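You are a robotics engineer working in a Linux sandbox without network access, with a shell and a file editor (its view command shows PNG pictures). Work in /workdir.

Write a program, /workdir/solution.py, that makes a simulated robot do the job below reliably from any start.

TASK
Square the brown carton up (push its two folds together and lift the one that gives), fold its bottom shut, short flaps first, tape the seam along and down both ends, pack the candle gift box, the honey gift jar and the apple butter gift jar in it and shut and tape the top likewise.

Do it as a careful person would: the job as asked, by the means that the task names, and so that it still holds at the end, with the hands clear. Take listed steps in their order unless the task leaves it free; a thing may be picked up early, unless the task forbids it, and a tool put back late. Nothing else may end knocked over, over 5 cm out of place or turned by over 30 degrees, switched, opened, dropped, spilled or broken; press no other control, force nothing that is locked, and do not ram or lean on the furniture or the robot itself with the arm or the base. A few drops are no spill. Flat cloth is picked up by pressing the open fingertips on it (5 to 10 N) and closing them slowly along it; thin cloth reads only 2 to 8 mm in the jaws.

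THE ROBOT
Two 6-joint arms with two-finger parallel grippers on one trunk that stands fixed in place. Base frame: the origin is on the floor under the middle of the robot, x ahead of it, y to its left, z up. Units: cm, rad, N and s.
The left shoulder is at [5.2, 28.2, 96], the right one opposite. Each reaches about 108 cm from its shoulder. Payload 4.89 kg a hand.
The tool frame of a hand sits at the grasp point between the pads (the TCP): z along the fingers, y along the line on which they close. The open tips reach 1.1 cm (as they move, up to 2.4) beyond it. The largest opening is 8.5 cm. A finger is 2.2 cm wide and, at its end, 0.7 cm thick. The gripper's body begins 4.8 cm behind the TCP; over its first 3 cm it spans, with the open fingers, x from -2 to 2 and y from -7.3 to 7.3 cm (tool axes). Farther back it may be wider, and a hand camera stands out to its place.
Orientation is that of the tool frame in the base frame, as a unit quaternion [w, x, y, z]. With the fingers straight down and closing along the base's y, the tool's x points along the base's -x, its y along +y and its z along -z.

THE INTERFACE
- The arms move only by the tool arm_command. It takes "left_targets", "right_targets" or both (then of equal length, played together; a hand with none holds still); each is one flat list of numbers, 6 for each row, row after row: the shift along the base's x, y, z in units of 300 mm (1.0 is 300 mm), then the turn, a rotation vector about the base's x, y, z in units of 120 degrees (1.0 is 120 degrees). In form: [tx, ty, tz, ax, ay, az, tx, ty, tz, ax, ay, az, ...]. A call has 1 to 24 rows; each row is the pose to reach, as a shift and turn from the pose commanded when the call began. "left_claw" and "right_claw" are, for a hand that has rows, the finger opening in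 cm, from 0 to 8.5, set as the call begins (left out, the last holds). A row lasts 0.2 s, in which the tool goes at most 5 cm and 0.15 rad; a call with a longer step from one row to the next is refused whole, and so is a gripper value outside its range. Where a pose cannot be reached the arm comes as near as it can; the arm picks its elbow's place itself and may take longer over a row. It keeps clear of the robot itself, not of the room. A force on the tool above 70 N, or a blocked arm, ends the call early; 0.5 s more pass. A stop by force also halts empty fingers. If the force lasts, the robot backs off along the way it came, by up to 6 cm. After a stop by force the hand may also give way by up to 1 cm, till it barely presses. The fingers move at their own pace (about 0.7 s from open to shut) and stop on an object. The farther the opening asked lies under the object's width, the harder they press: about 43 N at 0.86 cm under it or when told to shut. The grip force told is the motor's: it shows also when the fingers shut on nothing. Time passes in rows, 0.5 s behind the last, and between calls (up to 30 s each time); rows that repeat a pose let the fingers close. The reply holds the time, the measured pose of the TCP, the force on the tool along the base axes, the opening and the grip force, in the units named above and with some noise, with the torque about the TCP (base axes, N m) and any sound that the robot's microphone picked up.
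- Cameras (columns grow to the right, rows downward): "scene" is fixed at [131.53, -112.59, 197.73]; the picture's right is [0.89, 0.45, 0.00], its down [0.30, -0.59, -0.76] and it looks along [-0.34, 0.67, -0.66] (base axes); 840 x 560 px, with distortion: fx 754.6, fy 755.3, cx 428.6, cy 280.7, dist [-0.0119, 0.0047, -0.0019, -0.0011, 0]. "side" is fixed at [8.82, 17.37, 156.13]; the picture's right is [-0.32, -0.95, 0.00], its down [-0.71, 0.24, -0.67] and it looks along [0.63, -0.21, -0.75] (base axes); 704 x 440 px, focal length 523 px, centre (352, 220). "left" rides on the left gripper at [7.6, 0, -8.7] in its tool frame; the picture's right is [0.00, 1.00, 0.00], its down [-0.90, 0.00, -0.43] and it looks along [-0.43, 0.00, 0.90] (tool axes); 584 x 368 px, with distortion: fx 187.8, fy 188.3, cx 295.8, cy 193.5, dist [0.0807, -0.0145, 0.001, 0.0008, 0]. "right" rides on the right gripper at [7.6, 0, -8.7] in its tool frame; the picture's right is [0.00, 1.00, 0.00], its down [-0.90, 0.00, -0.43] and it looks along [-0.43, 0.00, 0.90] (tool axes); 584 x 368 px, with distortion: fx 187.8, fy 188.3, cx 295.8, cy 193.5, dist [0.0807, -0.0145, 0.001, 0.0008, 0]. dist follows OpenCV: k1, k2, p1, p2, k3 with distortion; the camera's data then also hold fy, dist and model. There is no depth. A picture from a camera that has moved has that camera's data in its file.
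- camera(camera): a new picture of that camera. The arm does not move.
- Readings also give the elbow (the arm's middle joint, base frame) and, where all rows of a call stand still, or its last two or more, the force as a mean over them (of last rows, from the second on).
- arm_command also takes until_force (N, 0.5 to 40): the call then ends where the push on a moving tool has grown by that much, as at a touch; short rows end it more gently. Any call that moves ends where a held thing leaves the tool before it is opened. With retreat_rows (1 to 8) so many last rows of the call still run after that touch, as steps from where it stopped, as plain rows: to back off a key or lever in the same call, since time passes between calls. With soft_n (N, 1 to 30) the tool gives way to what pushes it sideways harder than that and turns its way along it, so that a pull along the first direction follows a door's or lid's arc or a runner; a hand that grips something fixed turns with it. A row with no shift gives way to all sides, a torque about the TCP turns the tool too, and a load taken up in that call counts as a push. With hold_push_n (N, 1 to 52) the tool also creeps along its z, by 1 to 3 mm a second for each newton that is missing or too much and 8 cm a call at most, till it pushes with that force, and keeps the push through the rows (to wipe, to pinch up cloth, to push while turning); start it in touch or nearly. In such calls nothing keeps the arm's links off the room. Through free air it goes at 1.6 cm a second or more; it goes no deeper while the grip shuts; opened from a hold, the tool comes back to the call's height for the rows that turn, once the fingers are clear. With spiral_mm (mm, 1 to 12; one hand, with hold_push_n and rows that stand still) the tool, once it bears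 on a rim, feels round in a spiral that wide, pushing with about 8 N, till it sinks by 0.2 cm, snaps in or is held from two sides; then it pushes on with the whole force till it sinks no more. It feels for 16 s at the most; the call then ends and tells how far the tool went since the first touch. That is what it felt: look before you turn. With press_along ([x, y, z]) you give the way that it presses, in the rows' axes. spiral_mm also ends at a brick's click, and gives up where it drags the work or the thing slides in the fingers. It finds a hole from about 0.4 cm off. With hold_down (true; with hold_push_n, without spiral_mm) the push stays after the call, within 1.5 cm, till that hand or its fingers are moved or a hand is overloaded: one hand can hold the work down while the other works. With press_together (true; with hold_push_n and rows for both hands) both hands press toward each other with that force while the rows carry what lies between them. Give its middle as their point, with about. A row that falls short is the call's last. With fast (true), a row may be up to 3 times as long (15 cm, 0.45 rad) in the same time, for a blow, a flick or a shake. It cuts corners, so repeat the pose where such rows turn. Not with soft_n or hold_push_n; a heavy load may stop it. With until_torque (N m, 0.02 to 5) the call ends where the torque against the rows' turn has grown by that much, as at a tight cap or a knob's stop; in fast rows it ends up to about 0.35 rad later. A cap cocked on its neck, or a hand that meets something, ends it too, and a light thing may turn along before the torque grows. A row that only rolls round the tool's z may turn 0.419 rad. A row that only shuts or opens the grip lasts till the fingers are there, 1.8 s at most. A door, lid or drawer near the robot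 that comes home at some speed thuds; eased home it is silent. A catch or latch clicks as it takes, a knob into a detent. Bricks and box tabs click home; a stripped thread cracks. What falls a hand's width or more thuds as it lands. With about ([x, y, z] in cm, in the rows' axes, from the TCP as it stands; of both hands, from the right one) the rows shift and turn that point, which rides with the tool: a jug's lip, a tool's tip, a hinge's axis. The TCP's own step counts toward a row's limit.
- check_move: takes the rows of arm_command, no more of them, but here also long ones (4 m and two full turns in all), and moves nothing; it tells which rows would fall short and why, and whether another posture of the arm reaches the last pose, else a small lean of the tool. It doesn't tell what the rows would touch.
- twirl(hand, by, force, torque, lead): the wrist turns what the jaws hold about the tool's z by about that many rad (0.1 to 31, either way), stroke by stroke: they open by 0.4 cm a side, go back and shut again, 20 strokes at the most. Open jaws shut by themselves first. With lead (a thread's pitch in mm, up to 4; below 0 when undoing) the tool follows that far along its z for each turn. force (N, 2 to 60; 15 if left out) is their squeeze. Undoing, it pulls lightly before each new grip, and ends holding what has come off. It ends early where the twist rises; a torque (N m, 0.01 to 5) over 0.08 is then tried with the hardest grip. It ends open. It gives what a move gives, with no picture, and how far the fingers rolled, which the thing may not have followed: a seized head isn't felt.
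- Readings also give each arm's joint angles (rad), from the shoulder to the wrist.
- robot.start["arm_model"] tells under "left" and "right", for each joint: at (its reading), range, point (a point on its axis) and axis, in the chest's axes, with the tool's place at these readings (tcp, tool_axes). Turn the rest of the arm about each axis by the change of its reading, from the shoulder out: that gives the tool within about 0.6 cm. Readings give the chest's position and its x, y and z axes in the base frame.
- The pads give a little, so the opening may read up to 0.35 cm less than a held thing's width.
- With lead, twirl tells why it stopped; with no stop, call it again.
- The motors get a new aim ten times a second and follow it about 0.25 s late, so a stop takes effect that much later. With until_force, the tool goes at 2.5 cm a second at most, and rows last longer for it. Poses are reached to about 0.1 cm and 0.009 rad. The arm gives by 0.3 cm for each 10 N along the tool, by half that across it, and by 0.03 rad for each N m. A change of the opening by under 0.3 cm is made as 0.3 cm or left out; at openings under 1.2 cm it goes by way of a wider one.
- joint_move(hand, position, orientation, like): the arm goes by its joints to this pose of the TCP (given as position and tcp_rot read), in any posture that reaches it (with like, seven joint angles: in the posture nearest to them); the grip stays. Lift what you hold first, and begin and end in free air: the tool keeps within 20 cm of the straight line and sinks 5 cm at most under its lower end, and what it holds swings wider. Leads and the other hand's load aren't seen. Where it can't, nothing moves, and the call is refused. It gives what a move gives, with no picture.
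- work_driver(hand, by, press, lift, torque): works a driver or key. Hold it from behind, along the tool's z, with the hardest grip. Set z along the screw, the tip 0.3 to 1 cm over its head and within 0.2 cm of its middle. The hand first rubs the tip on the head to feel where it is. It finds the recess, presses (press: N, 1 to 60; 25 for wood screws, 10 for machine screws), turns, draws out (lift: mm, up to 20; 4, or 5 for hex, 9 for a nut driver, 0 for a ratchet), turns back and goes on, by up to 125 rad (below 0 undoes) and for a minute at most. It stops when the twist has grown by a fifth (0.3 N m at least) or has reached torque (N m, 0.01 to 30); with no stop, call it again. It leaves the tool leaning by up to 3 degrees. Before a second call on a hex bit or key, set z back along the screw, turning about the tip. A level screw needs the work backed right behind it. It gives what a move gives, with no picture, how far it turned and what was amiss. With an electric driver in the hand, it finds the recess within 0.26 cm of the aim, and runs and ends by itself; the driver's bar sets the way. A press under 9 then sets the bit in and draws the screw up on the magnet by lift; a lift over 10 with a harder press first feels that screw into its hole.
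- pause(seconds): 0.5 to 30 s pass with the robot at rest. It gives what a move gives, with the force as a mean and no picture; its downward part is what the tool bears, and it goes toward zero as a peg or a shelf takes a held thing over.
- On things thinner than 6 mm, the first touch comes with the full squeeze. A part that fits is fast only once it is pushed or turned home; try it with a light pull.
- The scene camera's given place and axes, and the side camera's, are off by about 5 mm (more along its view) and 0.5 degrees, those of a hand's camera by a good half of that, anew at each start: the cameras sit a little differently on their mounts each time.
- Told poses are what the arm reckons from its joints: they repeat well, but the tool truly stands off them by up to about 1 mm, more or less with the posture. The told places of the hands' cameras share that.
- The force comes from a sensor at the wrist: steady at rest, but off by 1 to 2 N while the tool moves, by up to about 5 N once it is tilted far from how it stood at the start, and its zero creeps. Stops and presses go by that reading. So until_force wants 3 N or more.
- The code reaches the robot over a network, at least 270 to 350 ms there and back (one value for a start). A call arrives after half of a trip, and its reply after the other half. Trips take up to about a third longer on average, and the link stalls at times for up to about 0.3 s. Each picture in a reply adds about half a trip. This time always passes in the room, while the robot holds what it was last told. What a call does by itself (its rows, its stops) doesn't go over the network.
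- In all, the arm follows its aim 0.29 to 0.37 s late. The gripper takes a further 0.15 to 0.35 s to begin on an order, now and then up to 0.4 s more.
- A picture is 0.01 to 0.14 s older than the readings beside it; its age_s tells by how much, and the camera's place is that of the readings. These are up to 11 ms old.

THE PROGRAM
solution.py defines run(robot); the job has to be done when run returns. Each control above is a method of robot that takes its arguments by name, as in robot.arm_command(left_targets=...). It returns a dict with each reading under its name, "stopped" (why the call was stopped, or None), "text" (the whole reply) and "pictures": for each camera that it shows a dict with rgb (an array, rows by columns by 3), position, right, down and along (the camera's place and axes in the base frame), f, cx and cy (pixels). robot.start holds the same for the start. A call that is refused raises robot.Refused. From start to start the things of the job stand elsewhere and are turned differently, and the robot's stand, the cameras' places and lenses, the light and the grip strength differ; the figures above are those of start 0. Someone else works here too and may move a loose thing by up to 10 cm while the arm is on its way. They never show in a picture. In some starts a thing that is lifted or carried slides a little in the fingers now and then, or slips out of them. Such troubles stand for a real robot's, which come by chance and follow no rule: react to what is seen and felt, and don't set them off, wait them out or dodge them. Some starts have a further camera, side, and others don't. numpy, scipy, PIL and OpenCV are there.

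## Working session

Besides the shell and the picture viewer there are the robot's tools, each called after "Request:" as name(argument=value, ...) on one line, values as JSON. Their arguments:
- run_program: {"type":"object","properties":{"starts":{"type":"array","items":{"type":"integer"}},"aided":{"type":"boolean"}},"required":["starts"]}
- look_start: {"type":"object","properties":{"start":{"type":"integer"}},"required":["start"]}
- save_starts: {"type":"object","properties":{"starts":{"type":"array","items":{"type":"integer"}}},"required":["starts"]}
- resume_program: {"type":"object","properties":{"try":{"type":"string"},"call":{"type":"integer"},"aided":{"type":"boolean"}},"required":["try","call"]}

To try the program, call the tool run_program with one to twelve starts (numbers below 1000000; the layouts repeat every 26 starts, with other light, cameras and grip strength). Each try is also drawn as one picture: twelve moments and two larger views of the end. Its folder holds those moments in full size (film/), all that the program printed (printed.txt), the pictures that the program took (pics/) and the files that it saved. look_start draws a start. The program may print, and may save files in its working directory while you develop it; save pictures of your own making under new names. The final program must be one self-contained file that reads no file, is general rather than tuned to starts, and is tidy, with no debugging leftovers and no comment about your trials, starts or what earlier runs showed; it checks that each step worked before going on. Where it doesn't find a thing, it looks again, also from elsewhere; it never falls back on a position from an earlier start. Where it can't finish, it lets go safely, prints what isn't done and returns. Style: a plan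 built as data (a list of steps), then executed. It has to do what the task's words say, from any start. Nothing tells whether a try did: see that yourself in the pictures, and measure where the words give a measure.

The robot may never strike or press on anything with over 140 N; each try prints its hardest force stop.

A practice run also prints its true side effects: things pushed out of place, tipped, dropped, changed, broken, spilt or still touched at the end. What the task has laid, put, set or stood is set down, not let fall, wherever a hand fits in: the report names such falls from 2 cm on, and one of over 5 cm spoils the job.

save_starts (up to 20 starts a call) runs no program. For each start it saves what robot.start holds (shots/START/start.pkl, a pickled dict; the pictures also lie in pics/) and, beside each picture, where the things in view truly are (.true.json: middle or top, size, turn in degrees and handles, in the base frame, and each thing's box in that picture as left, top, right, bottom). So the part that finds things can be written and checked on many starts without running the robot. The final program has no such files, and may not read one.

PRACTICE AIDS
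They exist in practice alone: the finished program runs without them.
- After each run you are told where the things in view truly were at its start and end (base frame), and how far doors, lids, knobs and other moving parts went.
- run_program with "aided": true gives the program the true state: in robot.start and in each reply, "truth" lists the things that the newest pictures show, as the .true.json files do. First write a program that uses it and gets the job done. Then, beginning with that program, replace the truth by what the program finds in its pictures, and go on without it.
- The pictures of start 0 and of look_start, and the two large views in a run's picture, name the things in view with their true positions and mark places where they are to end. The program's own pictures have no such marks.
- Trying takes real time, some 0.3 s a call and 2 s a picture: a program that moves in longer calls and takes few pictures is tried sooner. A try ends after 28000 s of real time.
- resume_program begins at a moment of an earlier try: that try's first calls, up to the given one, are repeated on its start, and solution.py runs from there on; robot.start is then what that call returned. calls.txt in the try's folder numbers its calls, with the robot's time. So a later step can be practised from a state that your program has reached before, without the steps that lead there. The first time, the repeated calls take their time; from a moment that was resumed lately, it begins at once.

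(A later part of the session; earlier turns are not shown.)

```bash
cd /workdir; cat src/3_sight.py src/4_bench.py; cat dev/b.sh; cat tmp/t1.py
```

```text
# ---------------------------------------------------------------- seeing

TABLE_COLOUR = vec(103, 114, 135)
Part = namedtuple('Part', 'look points')
Match = namedtuple('Match', 'spot extras score filled missing spilled')

# How much a pixel of each colour speaks for or against its belonging to a thing.
LOOKS = {
    'carton': {'card': 1, 'amber': 1, 'table': -1},
    'candles': {'green': 1, 'table': -1, 'card': -0.5, 'amber': -0.5, 'red': -0.5},
    'honey': {'amber': 1, 'table': -1, 'green': -0.5},
    'apple butter': {'red': 1, 'table': -1, 'green': -0.5, 'card': -0.3},
    'red plastic': {'red': 1, 'table': -1, 'card': -0.5, 'amber': -0.3},
    'tape': {'amber': 1, 'table': -0.5, 'card': -0.5, 'red': 0.3},
}


def colour_classes(rgb):
    """For each colour that matters, how surely each pixel has it. The table top serves as the white balance."""
    pixels = rgb.astype(np.float32) + 4
    sample = pixels[::4, ::4].reshape(-1, 3)
    sample = sample[(sample[:, 2] > 1.1 * sample[:, 0]) & (sample[:, 1] > 40) & (sample[:, 1] < 215)]
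    if len(sample) > 300:
        gain = TABLE_COLOUR / np.median(sample, axis=0)
        pixels *= np.clip(gain / gain[1], 0.9, 1.1).astype(np.float32)
    r, b = np.log(pixels[..., 0] / pixels[..., 1]), np.log(pixels[..., 2] / pixels[..., 1])
    lit = ramp(pixels.max(axis=2), 25, 50)
    red = ramp(r + 0.5 * np.minimum(b, 0), 0.22, 0.42) * lit
    amber = ramp(-b, 0.48, 0.64) * ramp(r, -0.08, -0.02) * (1 - red) * lit
    return {'red': red, 'amber': amber,
            'card': ramp(r - b, 0.2, 0.42) * ramp(r, 0.05, 0.13) * np.clip(1 - red - amber, 0, 1) * lit,
            'green': ramp(-r, 0.06, 0.16) * ramp(-b, -0.02, 0.1) * lit,
            'table': ramp(b - r, 0.0, 0.18) * ramp(b, 0.02, 0.08) * ramp(r, -0.27, -0.21) * ramp(-r, -0.08, 0.0) * lit,
            'light': pixels.mean(axis=2)}


class View:
    """A picture, freed of its lens's distortion and sorted into colours."""

    def __init__(self, picture, bench, trust=1.0):
        self.eye, self.bench, self.trust = vec(*picture['position']), bench, trust
        self.axes = np.array([picture['right'], picture['down'], picture['along']], float)
        self.focal, self.centre = vec(picture['f'], picture.get('fy', picture['f'])), vec(picture['cx'], picture['cy'])
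        lens = np.array([[self.focal[0], 0, self.centre[0]], [0, self.focal[1], self.centre[1]], [0, 0, 1]])
        rgb = cv2.undistort(np.ascontiguousarray(picture['rgb']), lens, vec(*picture.get('dist', [0] * 5)))
        self.colours, self.size, self.evidences = colour_classes(rgb), vec(*rgb.shape[1::-1]), {}

    def project(self, points):
        """Pixel places of points; those behind the camera land far outside the picture."""
        seen = (points - self.eye) @ self.axes.T
        return np.where(seen[..., 2:] > 1, seen[..., :2] / np.maximum(seen[..., 2:], 1) * self.focal + self.centre, -1e5)

    def on_level(self, pixels, z):
        """Where the rays through pixels meet a level plane; those that never do land far away."""
        rays = ((pixels - self.centre) / self.focal) @ self.axes[:2] + self.axes[2]
        return self.eye + rays * ((z - self.eye[2]) / np.minimum(rays[..., 2:], -1e-3))

    def sample(self, colour, points):
        """One colour class, read at a grid of points."""
        pixels = self.project(points).astype(np.float32)
        return cv2.remap(self.colours[colour], pixels[..., 0], pixels[..., 1], cv2.INTER_LINEAR)

    def evidence(self, look):
        """Each pixel's vote. Brown counts for the carton only where the table, not the floor, lies behind it."""
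        if look not in self.evidences:
            votes = sum(weight * self.colours[colour] for colour, weight in LOOKS[look].items())
            if look == 'carton':
                pixels = np.dstack(np.meshgrid(np.arange(self.size[0]), np.arange(self.size[1])))
                votes = np.where(self.bench.read(self.bench.plain, self.on_level(pixels, TABLE)), votes, np.minimum(votes, 0))
            self.evidences[look] = votes.astype(np.float32)
        return self.evidences[look]

    def outline(self, parts, border=2):
        """For each look of a shape: the pixels that it covers, and the votes there."""
        corners = [self.project(part.points) for part in parts]
        if min(c.min() for c in corners) < -3000 or max(c.max() for c in corners) > 3000:
            return []
        low = np.maximum(np.vstack(corners).min(axis=0) - border, 0).astype(int)
        high = np.minimum(np.vstack(corners).max(axis=0) + border + 1, self.size).astype(int)
        if (high - low).min() < 4:
            return []
        masks = {}
        for part, points in zip(parts, corners):
            mask = masks.setdefault(part.look, np.zeros((high - low)[::-1], np.uint8))
            cv2.fillConvexPoly(mask, cv2.convexHull(np.round((points - low) * 16).astype(np.int32)), 255, cv2.LINE_AA, 4)
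        return [(mask.astype(np.float32) / 255, self.evidence(look)[low[1]:high[1], low[0]:high[0]])
                for look, mask in masks.items()]

    def blobs(self, colour, z, least):
        """Where patches of a colour of at least this area would lie at height z."""
        _, _, stats, middles = cv2.connectedComponentsWithStats((self.colours[colour] > 0.5).astype(np.uint8))
        places = self.on_level(middles[1:], z)
        areas = stats[1:, cv2.CC_STAT_AREA] * ((places - self.eye) @ self.axes[2] / self.focal[0]) ** 2
        return [place for place, area in zip(places, areas) if least < area < 200]


def placed(shape, spot, extras=()):
    return [Part(part.look, spot.world(part.points)) for part in shape(*extras)]


def fit(views, shape, spot, extras=(), bounds=(), stride=2.0, finest=0.06, turns=True):
    """Slides, turns and adjusts a shape until its outline lies best on what the views show."""
    areas = [sum(mask.sum() for mask, _ in view.outline(placed(shape, spot, extras))) for view in views]
    used = [(view, view.trust / area) for view, area in zip(views, areas) if area > 20]
    trust = sum(view.trust for view, _ in used)
    if not used:
        return Match(spot, extras, -1.0, 0.0, 1.0, 1.0)

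    def score(state):
        parts = placed(shape, spot.step(*state[:3]), state[3:])
        return sum(weight * float((mask * votes).sum()) for view, weight in used for mask, votes in view.outline(parts)) / trust

    state = vec(0, 0, 0, *extras)
    limits = np.array([(-15, 15), (-15, 15), (-90, 90) if turns else (0, 0), *bounds])
    scales, best = vec(1, 1, 4, *[8] * len(extras)), score(state)
    while stride >= finest:
        before = best
        for index, sign in itertools.product(range(len(state)), (1, -1)):
            while True:
                trial = state.copy()
                trial[index] += sign * stride * scales[index]
                value = score(trial) if limits[index, 0] <= trial[index] <= limits[index, 1] else -math.inf
                if value <= best + 1e-5:
                    break
                state, best = trial, value
        if best < before + 1e-3:
            stride /= 2
    spot, extras = spot.step(*state[:3]), tuple(state[3:])
    shares = np.average([agreement(view, placed(shape, spot, extras)) for view, _ in used], 0, [view.trust for view, _ in used])
    return Match(spot, extras, best, *shares)


def agreement(view, parts):
    """The shares of an outline that speak for it and against it, and how much of its colour lies just outside."""
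    depth = (parts[0].points.mean(axis=0) - view.eye) @ view.axes[2]
    width = int(np.clip(1.5 * view.focal[0] / max(depth, 1), 3, 25))
    layers = view.outline(parts, width + 1)
    if not layers:
        return 0.0, 0.0, 0.0
    whole = np.maximum.reduce([mask for mask, _ in layers])
    rim = cv2.dilate(whole, np.ones((2 * width + 1,) * 2, np.uint8)) - cv2.dilate(whole, np.ones((3, 3), np.uint8))
    area = sum(mask.sum() for mask, _ in layers) + 1e-6
    return (sum((mask * np.maximum(votes, 0)).sum() for mask, votes in layers) / area,
            sum((mask * np.maximum(-votes, 0)).sum() for mask, votes in layers) / area,
            (rim * np.maximum(layers[0][1], 0)).sum() / (rim.sum() + 1e-6))


def search(views, shape, seeds, **options):
    """The best fit from any of several first guesses."""
    rough = [fit(views, shape, seed, **{**options, 'finest': 0.9}) for seed in seeds]
    if not rough:
        return None
    best = max(rough, key=lambda match: match.filled - match.missing - match.spilled)
    return fit(views, shape, best.spot, **{**options, 'extras': best.extras, 'stride': 1.0})


# ---------------------------------------------------------------- the shapes of the things

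def block(us, vs, zs):
    return np.array(list(itertools.product(us, vs, zs)), float)


def drum(u, v, radius, zs):
    return np.array([(u + radius * cos(a), v + radius * sin(a), z) for a in range(0, 360, 20) for z in zs])


FLAT_ENDS = (-HALF_LENGTH - 0.1, HALF_LENGTH + 2 * HALF_WIDTH + 0.1)
FLAT_MIDDLE = sum(FLAT_ENDS) / 2


def flat_shape():
    return [Part('carton', block(FLAT_ENDS, (-HALF_TUBE, HALF_TUBE), (0, 1.0)))]


def tube_shape(angle):
    """The carton lying on a long wall, its end walls at this angle to the table."""
    base = block((-END, END), (-HALF_TUBE, HALF_TUBE), (0,))
    return [Part('carton', np.vstack([base, base + vec(2 * HALF_WIDTH * cos(angle), 0, 2 * HALF_WIDTH * sin(angle) + 2 * BOARD)]))]


def lying_shape():
    """The carton on its side, its bottom shut and away from the robot."""
    return [Part('carton', block((-END, END), (-HALF_TUBE, WALL / 2 + BOARD), (0, 2 * SIDE)))]


def standing_shape(hinge, short_left, short_right, long_near, long_far):
    """The carton standing, with the upper flaps hinged at this height and folded inward by these angles."""
    parts = [Part('carton', block((-END, END), (-SIDE, SIDE), (0.4, hinge)))]
    for sign, short, long in ((-1, short_left, long_near), (1, short_right, long_far)):
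        parts.append(Part('carton', np.vstack([block((sign * (END - r * sin(short)),), (-7.3, 7.3), (hinge - 0.3 + r * cos(short),))
                                               for r in (0, FLAP)])))
        parts.append(Part('carton', np.vstack([block((-10.9, 10.9), (sign * (SIDE - r * sin(long)),), (hinge + r * cos(long),))
                                               for r in (0, FLAP)])))
    return parts


JAR_RADIUS, JAR_HEIGHT = 2.65, 6.0
JAR = drum(0, 0, JAR_RADIUS, (0.3, JAR_HEIGHT))
JAR_ON_SIDE = JAR[:, ::-1] + vec(-JAR_HEIGHT / 2, 0, JAR_RADIUS)
CANDLE_BOX = block((-6, 6), (-2.4, 2.4), (0, 3.2))

# The tape gun lying on the table: u runs from the middle of its handle toward the roller.
GUN_AXIS_HEIGHT = 2.9
ROLL, ROLL_RADIUS = (12.7, 2.9), 5.65
GUN = [Part('red plastic', block((-6.2, 6.9), (-1.0, 1.0), (1.3, 4.5))),
       Part('red plastic', drum(*ROLL, 3.8, (5.3,))),
       Part('tape', drum(*ROLL, ROLL_RADIUS, (0.5, 5.3)))]
GUN_EXTENT = np.vstack([GUN[0].points, GUN[2].points, drum(23.35, -3.45, 1.5, (0, 5.8))])


def gun_shape():
    return GUN


# ---------------------------------------------------------------- the table and what stands on it

def disc(radius):
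    return cv2.getStructuringElement(cv2.MORPH_ELLIPSE, (2 * round(radius) + 1,) * 2)


def depth_inside(mask):
    return cv2.distanceTransform(mask.astype(np.uint8), cv2.DIST_L2, 5)


class Bench:
    """A map of the table in cells of 1 cm, with the height of everything known to stand on it."""
    CORNER = vec(-40, -160)
    CELLS = np.dstack([*np.meshgrid(np.arange(230) + CORNER[0], np.arange(290) + CORNER[1]), np.full((290, 230), TABLE)])
    TALL = 28.0

    def __init__(self):
        self.top = self.plain = np.zeros(self.CELLS.shape[:2], bool)
        self.inset = self.bare = np.zeros(self.top.shape, np.float32)
        self.ground = np.zeros(self.top.shape, np.float32)
        self.things, self.roofs = {}, {}

    def read(self, layer, points):
        cells = np.clip(np.round(points[..., :2] - self.CORNER), 0, vec(*layer.shape[::-1]) - 1).astype(int)
        return layer[cells[..., 1], cells[..., 0]]

    def footprint(self, points):
        mask = np.zeros(self.top.shape, np.uint8)
        cv2.fillConvexPoly(mask, cv2.convexHull(np.round(points[:, :2] - self.CORNER).astype(np.int32)), 1)
        return mask.astype(bool)

    def find_top(self, views):
        """Takes the outline of the table from the largest stretch of its colour."""
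        self.bare = sum(view.trust * view.sample('table', self.CELLS) for view in views)
        brown = sum(view.trust * (view.sample('card', self.CELLS) + view.sample('red', self.CELLS)) for view in views)
        seen = cv2.morphologyEx((self.bare > np.maximum(0.25, 0.6 * brown)).astype(np.uint8), cv2.MORPH_OPEN, disc(2))
        count, labels, stats, _ = cv2.connectedComponentsWithStats(seen)
        if count < 2 or stats[1:, cv2.CC_STAT_AREA].max() < 1500:
            raise Trouble('the table is not in sight')
        self.top = self.footprint(self.CELLS[labels == 1 + stats[1:, cv2.CC_STAT_AREA].argmax()])
        self.inset = depth_inside(self.top) - depth_inside(~self.top)
        self.plain = self.inset > 1

    def find_obstacles(self):
        """Whatever hides the table and is none of the job's things counts as tall, and so does all behind the table."""
        hidden = (self.inset > 1) & (self.bare < 0.25)
        for points in self.things.values():
            hidden &= depth_inside(~self.footprint(points)) > 4
        hidden = cv2.morphologyEx(hidden.astype(np.uint8), cv2.MORPH_OPEN, disc(2)) > 0
        behind = np.any([self.read(self.top, self.CELLS * share) for share in np.linspace(0.3, 1, 36)], axis=0) & (self.inset <= 1)
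        blocked = hidden | (cv2.morphologyEx(behind.astype(np.uint8), cv2.MORPH_OPEN, disc(3)) > 0)
        self.plain = (self.inset > 1) & (depth_inside(~hidden) > 1)
        self.ground = np.where(blocked, np.minimum(2 + 2 * depth_inside(blocked), self.TALL), np.where(self.inset > -3, 0, -40))
        self.roofs = {}

    def note(self, name, points):
        """Keeps where a thing is, by points that span it; with no points, forgets it."""
        self.things.pop(name, None)
        if points is not None:
            self.things[name] = points
        self.roofs = {}

    def heights(self, without=()):
        heights = self.ground.astype(np.float32)
        for name, points in self.things.items():
            if name not in without:
                heights[self.footprint(points)] = points[:, 2].max() - TABLE
        return heights

    def headroom(self, balls, without=()):
        """The least room between these balls and anything under or beside them."""
        if without not in self.roofs:
            heights = self.heights(without)
            self.roofs[without] = np.array([cv2.dilate(heights, disc(radius)) for radius in range(0, 13, 2)])
        radii = np.arange(0, 13, 2)[:, None]
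        roofs = np.array([self.read(roof, balls) for roof in self.roofs[without]])
        above = balls[:, 2] - TABLE - roofs
        distance = np.hypot(np.maximum(radii - 1, 0), np.maximum(above, 0)) + np.minimum(above, 0) * (radii == 0)
        return float((distance.min(axis=0) - balls[:, 3]).min())


#!/bin/bash
# b.sh [extra dev files] -> solution.py and tmp/sol.py
cd /workdir; cat src/[0-9]*.py > tmp/sol.py; cat tmp/sol.py > solution.py; for f in "$@"; do cat dev/$f >> solution.py; done
from sol import *
import pickle,time
ims=[]
for s in range(26):
    d=pickle.load(open(f'../shots/{s}/start.pkl','rb')); b=Bench()
    t=time.time(); views=[View(p,b,1.0 if c in HANDS else 0.5) for c,p in d['pictures'].items()]
    b.find_top(views)
    im=np.dstack([np.clip(b.bare,0,1)*255, sum(v.trust*v.sample('card',b.CELLS) for v in views)*80, b.top*120]).clip(0,255).astype(np.uint8)[40:250,50:200][::-1].copy()
    cv2.putText(im,str(s),(5,15),0,0.5,(255,255,255)); ims.append(im)
print(time.time()-t)
ims+=[ims[0]*0]
cv2.imwrite('a.png',cv2.resize(np.vstack([np.hstack(ims[i:i+9]) for i in range(0,27,9)]),None,fx=1.3,fy=1.3))
```

```bash
cd /workdir/dev; cat st.py fl.py gun.py; cat e8.py
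```

```text
def tip_reach(w): return float(np.interp(w, [0, 3, 5, 7, 8.5], [2.4, 2.3, 2.05, 1.6, 1.1]))
def fold_pose(O, u, th, pen=0.0, depth=1.5, lean=0):
    t = rad(th); l = rad(lean); v = np.cross(UP, u)
    R = rotv(-v * l) @ frame(-UP, x=u)
    n = u * math.cos(l) + UP * math.sin(l)
    c = O + u * (11 + 15 * math.cos(t)) + UP * (0.35 + 15 * math.sin(t))
    c = c + n * (0.35 * max(math.cos(l - t + math.pi / 2), math.sin(l)) - pen)
    return c - R @ V(-1.1, 0, 2.05 - depth), R
def square1(g):
    O, u, v = cframe(g)
    R0 = frame(-UP, x=-u); R1 = frame(-UP, x=u)
    pL = O + u * -13.0 + UP * 3.2; pR = O + u * 28.3 + UP * 3.2
    g.both([(pL + UP * 8, R0), (pL, R0)], [(pR + UP * 8, R1), (pR, R1)], claws={'left': 5, 'right': 5})
    for h in HANDS:
        g.shift(h, (0, 0, -3), step=0.3, until_force=4); g.shift(h, (0, 0, 0.05))
    g.shift('right', -u * 4, step=0.25, until_force=8); g.show('met')
    pl, pr = g.pose('left')[0], g.pose('right')[0]
    O = pl + u * 12.1; O[2] = 74; g.origin = O
    g.both([(pl + u * 1.4, R0)], [(pr - u * 1.65, R1)], step=0.2); g.show(wall(g))
    L = []; Rr = []
    for th, pen, depth, lp in ((5, 1.65, 1.0, 1.4), (10, 1.6, 1.0, 1.4), (20, 1.0, 1.0, 0.8), (30, 0.5, 1.3, 0.4), (45, 0.3, 1.6, 0.2), (60, 0.1, 1.6, 0.0)):
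        L.append((pl + u * lp, R0)); Rr.append(fold_pose(O, u, th, pen, depth))
    g.both(L, Rr, step=0.6); g.show(wall(g)); tr(g)
    b = rad(38); RL = rotv(-v * b) @ R0
    pl2 = O + u * -11.5 + UP * (0.25 + 2.2 * math.sin(b)) - RL @ V(-1.1, 0, 2.05)
    g.go('left', (pl - u * 0.5, R0), (pl2 - u * 0.5, RL), (pl2, RL), step=1, turn=0.08); g.show(wall(g)); tr(g)
    lean = lambda th: float(np.interp(th, [60, 85, 105, 115, 135], [0, 25, 45, 55, 55]))
    for a in (70, 85, 105, 115, 135): pq(g, 'right', *fold_pose(O, u, a, 0, 1.6, lean(a)))
    g.go('right', *[fold_pose(O, u, a, 0.1, 1.6, lean(a)) for a in range(65, 106, 5)], step=1.3); g.show(wall(g)); tr(g)
    g.look('scene')
    g.both([(pl2 - u * 6 + UP * 3, RL), (pl2 - u * 14 + UP * 12, RL)], [fold_pose(O, u, a, 0.2, 1.6, lean(a)) for a in (108, 112)], step=2); g.show(wall(g)); tr(g)
    for k, hold in enumerate((0, 10, 0)):
        g.go('right', *[fold_pose(O, u, a, 0.2, 1.6, lean(a)) for a in range(115, 136, 5)], step=1.0); g.show(wall(g)); tr(g)
        if k == 0: g.look('scene')
        if hold: g.note(g.robot.pause(seconds=hold)); g.show()
        g.go('right', *[fold_pose(O, u, a, 0.2, 1.6, lean(a)) for a in range(130, 109, -5)], step=1.0); g.show(wall(g))
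    g.go('right', *[fold_pose(O, u, a, 0.0 if a > 95 else -0.2, 1.6, lean(a)) for a in range(105, 59, -5)], step=1.3); g.show(wall(g)); tr(g)
    g.note(g.robot.pause(seconds=10)); tr(g)
def tip_reach(w): return float(np.interp(w, [0, 3, 5, 7, 8.5], [2.4, 2.3, 2.05, 1.6, 1.1]))
def touch(P, n, R, w):
    k = -R.T @ n; tip = V(0, 0, tip_reach(w))
    return P - R @ tip + n * (1.1 * abs(k[0]) + (w / 2 + 0.7) * abs(k[1])), R
def side_pose(c, out, roll_axis, roll, gap, w=6.0, gamma=60):
    d = rotv(roll_axis * rad(roll)) @ -UP; z = -out * math.cos(rad(gamma)) + d * math.sin(rad(gamma))
    return touch(c + out * (11.35 + gap), out, frame(z, x=out), w)
def tip_poses(c, u, roll, gap): return side_pose(c, -u, u, roll, gap), side_pose(c, u, u, roll, gap)
def two(g, pairs, **kw): return g.both([p[0] for p in pairs], [p[1] for p in pairs], **kw)
def yaw_dir(d): return V(math.cos(rad(d)), math.sin(rad(d)), 0)
def flap_pose(c, out, half, th, r, lean, w, gap=0.0):
    t = rad(th); l = rad(lean)
    d = UP * math.cos(t) - out * math.sin(t); n = out * math.cos(t) + UP * math.sin(t)
    R = frame(-UP * math.cos(l) - out * math.sin(l), x=out)
    return touch(c + out * half + d * r + n * (0.35 + gap), n, R, w)
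ROLLER = V(23.35, -3.45, 0)
def gun_truth(g):
    t = g.truth['red tape gun']; yaw = rad(t['yaw']); a = V(math.cos(yaw), math.sin(yaw), 0); b = np.cross(UP, a)
    o = V(*t['centre']) - 9.3 * a - 2.1 * b; o[2] = 76.9
    return o, np.column_stack([a, b, UP])
BETA = rad(45)
GRIP = (V(3.5, 0, 0.4), frame(V(math.sin(BETA), 0, -math.cos(BETA)), x=V(1, 0, 1)))
def tool_of_gun(o, G): return o + G @ GRIP[0], G @ GRIP[1]
def gun_pose(roller, t, alpha):
    al = rad(alpha); a = -UP * math.cos(al) - t * math.sin(al); c = np.cross(UP, t)
    G = np.column_stack([a, np.cross(c, a), c])
    return tool_of_gun(roller - G @ ROLLER, G)
def ft(g, h='right'):
    print('     F', np.round(g.axes.T @ g.force(h), 1), 'T', np.round(g.axes.T @ V(*g.r[h + '_ft_torque']), 2), 'w', g.r[h + '_grip_width'], g.r[h + '_grip_force'])
def take_gun(g):
    o, G = gun_truth(g)
    p, R = tool_of_gun(o, G); pq(g, 'right', p, R)
    g.go('right', (p + UP * 12 - R[:, 2] * 3, R), claw=5.5); g.look('right')
    o, G = gun_truth(g); p, R = tool_of_gun(o, G); print(g.truth['red tape gun'])
    g.go('right', (p - R[:, 2] * 3 + UP * 3, R), (p, R), step=1.5); g.show()
    g.claw('right', 0, 2); g.show(); ft(g); g.look('right')
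    g.shift('right', (0, 0, 10), step=1.5); g.show(); ft(g); g.look('right'); print(g.truth['red tape gun'])
def roll_pose(O, t, x, z, phi, f, al):
    n = -t * math.cos(rad(phi)) + UP * math.sin(rad(phi))
    a = -UP * math.cos(rad(al)) - t * math.sin(rad(al)); b = np.cross(np.cross(UP, t), a)
    give = f * (0.04 * a * (a @ n) + 0.12 * b * (b @ n))
    return gun_pose(O - t * x + UP * z + n * 1.25 - give, t, al)
def edge(x0, top, phi, r=0.45):
    return x0 - math.copysign(r, x0) + r * math.cos(rad(phi)), top - r + r * math.sin(rad(phi))
def run(robot):
    g = Rig(robot); O, u, v = setframe(g, 69.9, -1.8, -44)
    c = O + UP * 18.45
    def lp(th, r=4.5, gap=0.0): return flap_pose(c, v, 7.5, th, r, 25, 6, gap), flap_pose(c, -v, 7.5, th, r, 25, 6, gap)
    two(g, [lp(th, 4.6) for th in range(65, 19, -5)] + [lp(20, 6, 3)], step=0.9); g.show(); tr(g)
    up = lambda P, d: [(p + UP * d, R) for p, R in P]
    two(g, [up([g.cmd['left'], g.cmd['right']], 6)]); g.look('scene'); tr(g)
    p, R = g.aim('right', (88, -38, 108), (112, -36, 76), (0, 1, 0))
    g.go('right', (V(75, -35, 108), None)); g.swing({'right': (p, R)}); g.look('right')
    take_gun(g)
    g.shift('right', (-15, -8, 20))
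    g.swing({'right': gun_pose(c + u * 20 + UP * 2, -u, 0)}); g.show(); ft(g)
    R = frame(-UP * math.cos(rad(25)) + u * math.sin(rad(25)), x=-u)
    def hp(th, r=5.6):
        w = min(8.5, 2 * (7.5 - r * math.sin(rad(th)) + 0.35 * math.cos(rad(th))))
        return touch(c - u * 3 + UP * (r * math.cos(rad(th)) + 0.35 * math.sin(rad(th))), UP, R, w), w
    g.swing({'left': (hp(30)[0][0] + UP * 5, R)}, claws={'left': 8.5}); g.look('left')
    for th in (30, 40, 47, 55, 65, 80, 90):
        P, w = hp(th); g.go('left', P, claw=w, step=0.4); g.show('%d %.1f' % (th, w)); tr(g)
    g.shift('left', (0, 0, -0.6), step=0.3); g.show(); tr(g); g.look('scene')
```

```bash
cd /workdir/dev; cat rig.py | head -220; cat lg.sh dbg.py; cat sheet.py crop.py
```

```text
HANDS = ('left', 'right')

def between(a, b, step=4.0, turn=0.13):
    d = b[0] - a[0]; w = logr(b[1] @ a[1].T)
    n = max(1, math.ceil(np.linalg.norm(d) / step - 1e-6), math.ceil(np.linalg.norm(w) / turn - 1e-6))
    return [(a[0] + d * k / n, rotv(w * k / n) @ a[1]) for k in range(1, n + 1)]

class Rig:
    def __init__(s, robot):
        s.robot = robot; s.r = robot.start; s.truth = {}; s.axes = np.eye(3); s.origin = V(0, 0, 0)
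        s.note(robot.start)
        s.cmd = {h: s.pose(h) for h in HANDS}
    def note(s, r):
        if 'left_position' in r: s.r = r
        t = r.get('truth')
        if t:
            for k in (t['things'] if isinstance(t, dict) else t): s.truth[k['name']] = k
        return r
    def pose(s, h): return V(*s.r[h + '_position']), quat_mat(s.r[h + '_tcp_rot'])
    def force(s, h): return V(*s.r[h + '_contact_force'])
    def sync(s, h): s.cmd[h] = s.pose(h)
    def show(s, tag='', hands=HANDS):
        r = s.r
        print(tag, 't=%.1f' % r['t'], 'STOP ' + str(r['stopped'])[10:62] if r.get('stopped') else '', *[
            '| %s p %.1f %.1f %.1f e%.1f F %.1f %.1f %.1f w%.1f' % (h[0], *(s.axes.T @ (s.pose(h)[0] - s.origin)), np.linalg.norm(s.cmd[h][0] - s.pose(h)[0]),
             *(s.axes.T @ s.force(h)), r[h + '_grip_width']) for h in hands])
    def rows(s, paths, claws=None, **kw):
        n = max(len(p) for p in paths.values())
        paths = {h: list(p) + [p[-1]] * (n - len(p)) for h, p in paths.items()}
        i = 0
        while i < n:
            args = dict(kw)
            for h, p in paths.items():
                p0, R0 = s.cmd[h]
                args[h + '_targets'] = [float(x) for q, R in p[i:i + 24] for x in (*((q - p0) / 30), *(logr(R @ R0.T) / (2 * math.pi / 3)))]
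                if claws and h in claws and i == 0: args[h + '_claw'] = claws[h]
            r = s.note(s.robot.arm_command(**args))
            for h, p in paths.items(): s.cmd[h] = p[i:i + 24][-1]
            extra = [l for l in r['text'].split('\n') if not l.startswith(('t:', 'left_', 'right_', 'chest', 'stopped in')) and 'joints allow' not in l]
            if extra: print('   !!', extra)
            if r['stopped'] or 'out of reach' in r['text'] or 'soft_n' in kw or 'hold_push_n' in kw:
                for h in paths: s.sync(h)
            if not r['stopped']: i += 24
            elif 'left the tool' in r['stopped']:
                print('   (left the tool)'); i += max(int(re.search(r'row (\d+)', r['stopped'])[1]) - 2, 0); claws = None
            else: break
        return r
    def go(s, h, *poses, step=4.0, turn=0.13, claw=None, **kw):
        path = []; a = s.cmd[h]
        for b in poses:
            b = (V(*b[0]), a[1] if b[1] is None else b[1])
            path += between(a, b, step, turn); a = b
        return s.rows({h: path}, None if claw is None else {h: claw}, **kw)
    def both(s, left, right, step=4.0, turn=0.13, claws=None, **kw):
        paths = {'left': [], 'right': []}; a = dict(s.cmd)
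        for b in zip(left, right):
            b = {h: (V(*x[0]), a[h][1] if x[1] is None else x[1]) for h, x in zip(HANDS, b)}
            n = max(len(between(a[h], b[h], step, turn)) for h in HANDS)
            for h in HANDS:
                d = b[h][0] - a[h][0]; w = logr(b[h][1] @ a[h][1].T)
                paths[h] += [(a[h][0] + d * k / n, rotv(w * k / n) @ a[h][1]) for k in range(1, n + 1)]
            a = b
        return s.rows(paths, claws, **kw)
    def shift(s, h, d, **kw): return s.go(h, (s.cmd[h][0] + V(*d), None), **kw)
    def claw(s, h, w, n=1): return s.rows({h: [s.cmd[h]] * n}, {h: w})
    def jump(s, h, p, R, like=None):
        kw = {} if like is None else {'like': [float(x) for x in like]}
        r = s.note(s.robot.joint_move(hand=h, position=[float(x) for x in p], orientation=[float(x) for x in mat_quat(R)], **kw))
        s.sync(h); return r
    def look(s, name):
        return Cam(s.note(s.robot.camera(camera=name))['pictures'][name])
    def aim(s, h, eye, at, right):
        along = unit(V(*at) - V(*eye)); right = unit(V(*right) - along * np.dot(right, along))
        C = np.column_stack([right, np.cross(along, right), along])
        T = np.column_stack([[0, 1, 0], unit([-0.9032, 0, -0.4292]), unit([-0.4292, 0, 0.9032])])
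        R = C @ T.T
        return V(*eye) - R @ V(7.6, 0, -8.7), R
    def swing(s, goals, claws=None):
        paths = {h: swing(h, s.cmd[h], b) for h, b in goals.items()}
        return s.rows(paths, claws)
#!/bin/bash
d=$(ls -dt /workdir/runs/*/ | head -1); echo $d; cat $d/log.txt | cut -c1-${1:-260}
def tr(g, tag=''):
    T = g.truth; r = g.r.get('truth') or []
    now = {t['name'] for t in r}
    def a(n):
        n = 'brown carton ' + n
        return ('%.0f' % T[n]['now'] + ('' if n in now else '?')) if n in T else '-'
    c = T.get('brown carton', {})
    print('   T', tag, 'wall', wall(g), 'bot', *[a(s + ' bottom flap') for s in ('left', 'right', 'front', 'back')],
          'top', *[a(s + ' top flap') for s in ('left', 'right', 'front', 'back')], 'c', c.get('centre'), c.get('yaw'), c.get('tilt'), '' if 'brown carton' in now else '?')
def pq(g, h, p, R):
    q, m = ik(h, V(*p), R); print('   ik', h, np.round(q, 2), round(m, 1))
import sys, io
_out = open('log.txt', 'w')
def print(*a, **k):
    _out.write(' '.join(str(x) for x in a) + '\n'); _out.flush()

def wall(g):
    for t in g.r.get('truth') or []:
        if t['name'] in ('brown carton right wall', 'brown carton left wall'): return t['now']
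def cframe(g):
    c = g.truth['brown carton']; yaw = math.radians(c['yaw']); O = V(*c['centre'][:2], 74)
    u = V(math.cos(yaw), math.sin(yaw), 0); v = np.cross(UP, u)
    g.origin = O; g.axes = np.column_stack([u, v, UP]); return O, u, v
def rad(d): return math.radians(d)
def setframe(g, x, y, yaw):
    yaw = rad(yaw); O = V(x, y, 74); u = V(math.cos(yaw), math.sin(yaw), 0); v = np.cross(UP, u)
    g.origin = O; g.axes = np.column_stack([u, v, UP]); return O, u, v
def chk(tag, L=None, R=None):
    out = []; B = {}
    for h, x in (('left', L), ('right', R)):
        if x is None: continue
        B[h], q, m = arm_balls(h, *x)
        out.append('%s q%s reach %.1f low %.1f' % (h[0], np.round(q, 1), m, (B[h][:, 2] - B[h][:, 3]).min() - 74))
    if len(B) == 2:
        a, b = B['left'], B['right']; out.append('gap %.1f' % (np.linalg.norm(a[:, None, :3] - b[None, :, :3], axis=2) - a[:, None, 3] - b[None, :, 3]).min())
    print('   chk', tag, *out)
import sys,glob,cv2,numpy as np,os
# usage: sheet.py run_dir pattern cols scale [first last]
d=sys.argv[1]
if d=='last': d=sorted(glob.glob('/workdir/runs/*'),key=os.path.getmtime)[-1]
elif not os.path.isdir(d): d=sorted(glob.glob('/workdir/runs/%s*'%d))[-1]
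pat=sys.argv[2]; cols=int(sys.argv[3]); sc=float(sys.argv[4])
fs=sorted(f for p in pat.split(',') for f in glob.glob(f'{d}/pics/*{p}.png') if not os.path.basename(f).startswith('000'))
fs.sort(key=lambda f:int(os.path.basename(f).split('_')[0]))
if len(sys.argv)>5: fs=fs[int(sys.argv[5]):(int(sys.argv[6]) if len(sys.argv)>6 else None)]
ims=[]
for f in fs:
    im=cv2.imread(f); im=cv2.resize(im,None,fx=sc,fy=sc,interpolation=cv2.INTER_CUBIC if sc>1 else cv2.INTER_AREA)
    cv2.putText(im,os.path.basename(f)[:-4],(5,18),0,0.6,(0,255,255),2); ims.append(im)
H=max(i.shape[0] for i in ims); W=max(i.shape[1] for i in ims)
ims=[cv2.copyMakeBorder(i,0,H-i.shape[0],0,W-i.shape[1],0) for i in ims]
while len(ims)%cols: ims.append(ims[0]*0)
cv2.imwrite('/workdir/tmp/a.png',np.vstack([np.hstack(ims[i:i+cols]) for i in range(0,len(ims),cols)]))
print(d,len(fs))
import sys,glob,cv2,numpy as np,os
# usage: crop.py run pattern x0 x1 y0 y1 scale cols [first last]
d=sys.argv[1]
if d=='last': d=sorted(glob.glob('/workdir/runs/*'),key=os.path.getmtime)[-1]
elif not os.path.isdir(d): d=sorted(glob.glob('/workdir/runs/%s*'%d))[-1]
pat=sys.argv[2]; x0,x1,y0,y1=map(int,sys.argv[3:7]); sc=float(sys.argv[7]); cols=int(sys.argv[8])
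fs=sorted(f for p in pat.split(',') for f in glob.glob(f'{d}/pics/*{p}.png') if not os.path.basename(f).startswith('000'))
fs.sort(key=lambda f:int(os.path.basename(f).split('_')[0]))
if len(sys.argv)>9: fs=fs[int(sys.argv[9]):(int(sys.argv[10]) if len(sys.argv)>10 else None)]
ims=[]
for f in fs:
    im=cv2.imread(f)[y0:y1,x0:x1]; im=cv2.resize(im,None,fx=sc,fy=sc,interpolation=cv2.INTER_CUBIC if sc>1 else cv2.INTER_AREA)
    cv2.putText(im,os.path.basename(f)[:-4],(5,18),0,0.6,(0,255,255),2); ims.append(im)
while len(ims)%cols: ims.append(ims[0]*0)
cv2.imwrite('/workdir/tmp/a.png',np.vstack([np.hstack(ims[i:i+cols]) for i in range(0,len(ims),cols)]))
print(d,len(fs))
```

```bash
cd /workdir/dev; for f in e9 e10 e11 e14 e16 e17; do echo "### $f"; cat $f.py; done
```

```text
### e9
def run(robot):
    g = Rig(robot); O, u, v = setframe(g, 69.9, -1.8, -44)
    top = 18.85
    g.go('right', gun_pose(O + u * 15 + UP * (top - 5.5), -u, 0)); g.show(); ft(g)
    g.shift('right', -u * 4, step=0.25, until_force=3); g.show(); ft(g)
    g.shift('right', -u * 0.6); g.show(); ft(g); g.look('scene')
    for k in range(3):
        g.shift('right', UP * 1.5, step=0.5); g.show(); ft(g)
    g.look('scene'); g.look('right'); g.look('side'); tr(g)
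    print([t for t in g.truth.values() if 'tape' in t['name']])
### e10
def run(robot):
    g = Rig(robot); O, u, v = setframe(g, 69.9, -1.8, -44)
    top = 18.85; r = 1.25
    g.cmd['right'] = (g.pose('right')[0], gun_pose(O, -u, 0)[1])
    g.shift('left', (0, 0, -0.6)); g.show()
    def at(x, z, al=0): return gun_pose(O + u * x + UP * z, -u, al)
    def corner(x0, a, pen): return x0 + (r - pen) * math.cos(rad(a)), top + (r - pen) * math.sin(rad(a))
    g.go('right', at(12.0, top), step=0.4); g.show(); ft(g)
    for a in (30, 60, 90):
        g.go('right', at(*corner(11.3, a, 0.5)), step=0.25); g.show(a); ft(g)
    for x in (9, 6, 3):
        g.go('right', at(x, top + r - 0.5), step=0.6); g.show(x); ft(g); tr(g)
    g.look('scene')
    g.shift('left', (0, 0, 3), step=0.5); g.show(); tr(g)
    g.shift('left', -u * 25 + v * 10 + UP * 5); g.show(); tr(g)
    for x, al in ((0, 5), (-4, 20), (-8, 35), (-11, 45)):
        g.go('right', at(x, top + r - 0.5, al), step=1.2); g.show(x); ft(g); tr(g)
    g.look('scene'); g.look('side'); g.look('right')
### e11
def run(robot):
    g = Rig(robot); O, u, v = setframe(g, 69.9, -1.8, -44)
    top = 18.85; r = 1.25
    def at(x, z, al=0): return gun_pose(O + u * x + UP * z, -u, al)
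    g.cmd['right'] = at(3, top + r - 0.5)
    R = frame(-UP - v * math.tan(rad(55)) + u * math.tan(rad(50)), x=v)
    P = touch(O + v * 5.8 - u * 4 + UP * top, UP, R, 0)
    g.swing({'left': (P[0] + v * 8 + UP * 4 - u * 6, R)}, claws={'left': 0})
    g.go('left', (P[0] + UP * 1.5, R)); g.show()
    g.go('left', (P[0] - UP * 0.9, R), step=0.3); g.show()
    for x, al in ((-4, 20), (-10, 35)):
        g.go('right', at(x, top + r - 0.55, al), step=1.2); g.show(x); ft(g)
    def corner(x0, a, pen): return x0 + (r - pen) * math.cos(rad(a)), top + (r - pen) * math.sin(rad(a))
    for a, pen, al in ((90, 0.5, 35), (120, 0.35, 40), (150, 0.3, 45), (180, 0.3, 50)):
        g.go('right', at(*corner(-11.35, a, pen), al), step=0.25); g.show(a); ft(g)
    for z in (1.5, 4, 6):
        g.go('right', at(-12.3, top - z, 56), step=0.5); g.show(z); ft(g)
    g.look('side'); g.look('right'); tr(g)
    for al in (50, 45, 40, 35, 30):
        g.go('right', at(-12.3 - max(0, 50 - al) * 0.035, top - 6, al), step=0.8); g.show(al); ft(g)
    g.shift('right', -u * 5, step=0.5); g.show(); ft(g)
    g.look('scene'); g.look('side'); g.look('right'); tr(g)
### e14
def run(robot):
    g = Rig(robot); O, u, v = setframe(g, 69.9, -1.8, -44)
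    top = 18.85; r = 1.25; t = -u
    g.cmd['right'] = (g.pose('right')[0] - UP * 0.4, gun_pose(O, t, 20)[1])
    g.go('right', roll_pose(O, t, -10.6, top, 90, 6, 35), step=1.0); g.show()
    g.go('right', *[roll_pose(O, t, *edge(-11.5, top + 0.1, phi, 0.2), phi, 0, al) for phi, al in ((90, 38), (120, 44), (150, 50), (180, 56))], roll_pose(O, t, -11.5, top - 1.4, 180, 0, 56), step=0.4); g.show()
    f0 = g.force('right') @ u
    x = -11.15
    for z in (1.4, 1.4, 2.4, 3.5, 5, 6):
        g.go('right', roll_pose(O, t, x, top - z, 180, 6, 56), step=0.5); g.show((z, round(x, 2)))
        x += 0.05 * (6 - (f0 - g.force('right') @ u))
    for al in (52, 48, 46, 44, 43, 42, 41, 40, 39, 38):
        r = g.go('right', roll_pose(O, t, x, top - 6, 180, 3, al), step=0.4); g.show(al)
        if 'snap' in r['text']: break
    g.shift('right', -u * 4, step=1); g.show(); g.shift('right', UP * 10, step=2)
    g.shift('left', (0, 0, 4), step=1)
    g.shift('right', -v * 14 + u * 40, step=2)
    P = g.aim('left', O - u * 24 + v * 3 + UP * 29, O - u * 11.35 + UP * 12, -v)
    g.go('left', (g.cmd['left'][0] + UP * 8 - u * 15, None)); g.swing({'left': P}, claws={'left': 8.5}); g.show(); g.look('left'); g.look('scene')
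### e16
def pivot_poses(c, u, rl, rr, gap): return side_pose(c, -u, u, rl, gap), side_pose(c, u, u, rr, gap, w=0)
def run(robot):
    g = Rig(robot); O, u, v = setframe(g, 69.9, -1.8, -44)
    g.shift('left', (0, 0, 12))
    a = yaw_dir(43); G = np.column_stack([a, np.cross(UP, a), UP]); p, R = tool_of_gun(V(101.8, -37.9, 76.9), G)
    g.go('right', (V(88, -35, 112), None), step=2); g.rows({'right': swing('right', g.cmd['right'], (p + UP * 14, R), 2, 0.1)})
    g.go('right', (p + UP * 2, R), step=2); g.go('right', (p - UP * 1, R), step=0.4, until_force=4); g.show()
    g.claw('right', 6, 3); g.shift('right', -R[:, 2] * 4 + UP * 6); g.go('right', (V(88, -22, 104), None))
    def turn(h0, h1, ext0, ext1, sg):
        c0 = O + UP * h0; c1 = O + UP * h1
        A = pivot_poses(c0 + UP * 8, u, 45 * sg, 22 + 22 * sg, 5)
        g.swing({'left': A[0], 'right': A[1]}, claws={'left': 6, 'right': 0}); g.show()
        two(g, [pivot_poses(c0, u, 45 * sg, 22 + 22 * sg, 2)]); g.look('left'); g.look('right')
        two(g, [pivot_poses(c0, u, 45 * sg, 22 + 22 * sg, -0.35)], step=0.4); g.show(); tr(g)
        P = []
        for k in np.linspace(0, 1, 13):
            a = rad(90 * k); c = O + UP * (ext0 * math.cos(a) + ext1 * math.sin(a) + 1.5)
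            P.append(pivot_poses(c, u, (45 - 90 * k) * sg, 22 + (22 - 44 * k) * sg, -0.35))
        two(g, P, step=1.5); g.show(); g.look('scene'); tr(g)
        two(g, [pivot_poses(c1, u, -45 * sg, 22 - 22 * sg, -0.35)], step=0.4); g.show()
        two(g, [pivot_poses(c1, u, -45 * sg, 22 - 22 * sg, 0.5), pivot_poses(c1, u, -45 * sg, 22 - 22 * sg, 3)], step=0.6); g.look('scene'); tr(g)
        two(g, [pivot_poses(c1 + UP * 8, u, -45 * sg, 22 - 22 * sg, 5)])
        print([(t['name'][13:], t['centre'], t['yaw'], t.get('tilt')) for t in g.r['truth'] if 'wall' in t['name'] or 'inside' in t['name']])
    turn(13.05, 7.85, 13.05, 7.85, 1)
    turn(7.85, 6.3, 7.85, 6.3, 1)
    g.look('scene'); g.look('left'); g.look('right'); print(g.r['truth'])
### e17
def pivot_poses(c, u, rl, rr, gap): return side_pose(c, -u, u, rl, gap), side_pose(c, u, u, rr, gap, w=0)
def run(robot):
    g = Rig(robot); O, u, v = setframe(g, 69.8, -1.9, -45)
    def turn(h0, h1, ext0, ext1, sg):
        c0 = O + UP * h0; c1 = O + UP * h1
        A = pivot_poses(c0 + UP * 8, u, 45 * sg, 22 + 22 * sg, 5)
        g.swing({'left': A[0], 'right': A[1]}, claws={'left': 6, 'right': 0}); g.show()
        two(g, [pivot_poses(c0, u, 45 * sg, 22 + 22 * sg, 2)])
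        two(g, [pivot_poses(c0, u, 45 * sg, 22 + 22 * sg, -0.35)], step=0.4); g.show(); tr(g)
        P = []
        for k in np.linspace(0, 1, 13):
            a = rad(90 * k); c = O + UP * (ext0 * math.cos(a) + ext1 * math.sin(a) + 1.5)
            P.append(pivot_poses(c, u, (45 - 90 * k) * sg, 22 + (22 - 44 * k) * sg, -0.35))
        two(g, P, step=1.5); g.show(); g.look('scene'); tr(g)
        two(g, [pivot_poses(c1, u, -45 * sg, 22 - 22 * sg, -0.35)], step=0.4); g.show()
        two(g, [pivot_poses(c1, u, -45 * sg, 22 - 22 * sg, 0.5), pivot_poses(c1, u, -45 * sg, 22 - 22 * sg, 3)], step=0.6); g.look('scene'); tr(g)
        two(g, [pivot_poses(c1 + UP * 14, u, -45 * sg, 22 - 22 * sg, 6)])
    turn(7.85, 6.3, 7.85, 6.3, 1)
    L = g.aim('left', O - u * 22 + UP * 38, O + UP * 8, -v); R = g.aim('right', O + u * 22 - v * 6 + UP * 38, O + UP * 8, v)
    chk('look', L, R)
    L = g.aim('left', O - u * 22 + UP * 38, O + UP * 8, v); R = g.aim('right', O + u * 22 - v * 6 + UP * 38, O + UP * 8, -v)
    chk('look', L, R)
    g.swing({'left': (O - u * 28 + UP * 30, frame(-UP, x=-u)), 'right': (O + u * 26 - v * 5 + UP * 30, frame(-UP, x=u))}, claws={'left': 8.5, 'right': 8.5})
    g.look('scene'); g.look('left'); g.look('right')
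    for t in g.truth.values(): print({k: x for k, x in t.items() if k not in ('box', 'moves', 'shut_open')})
```

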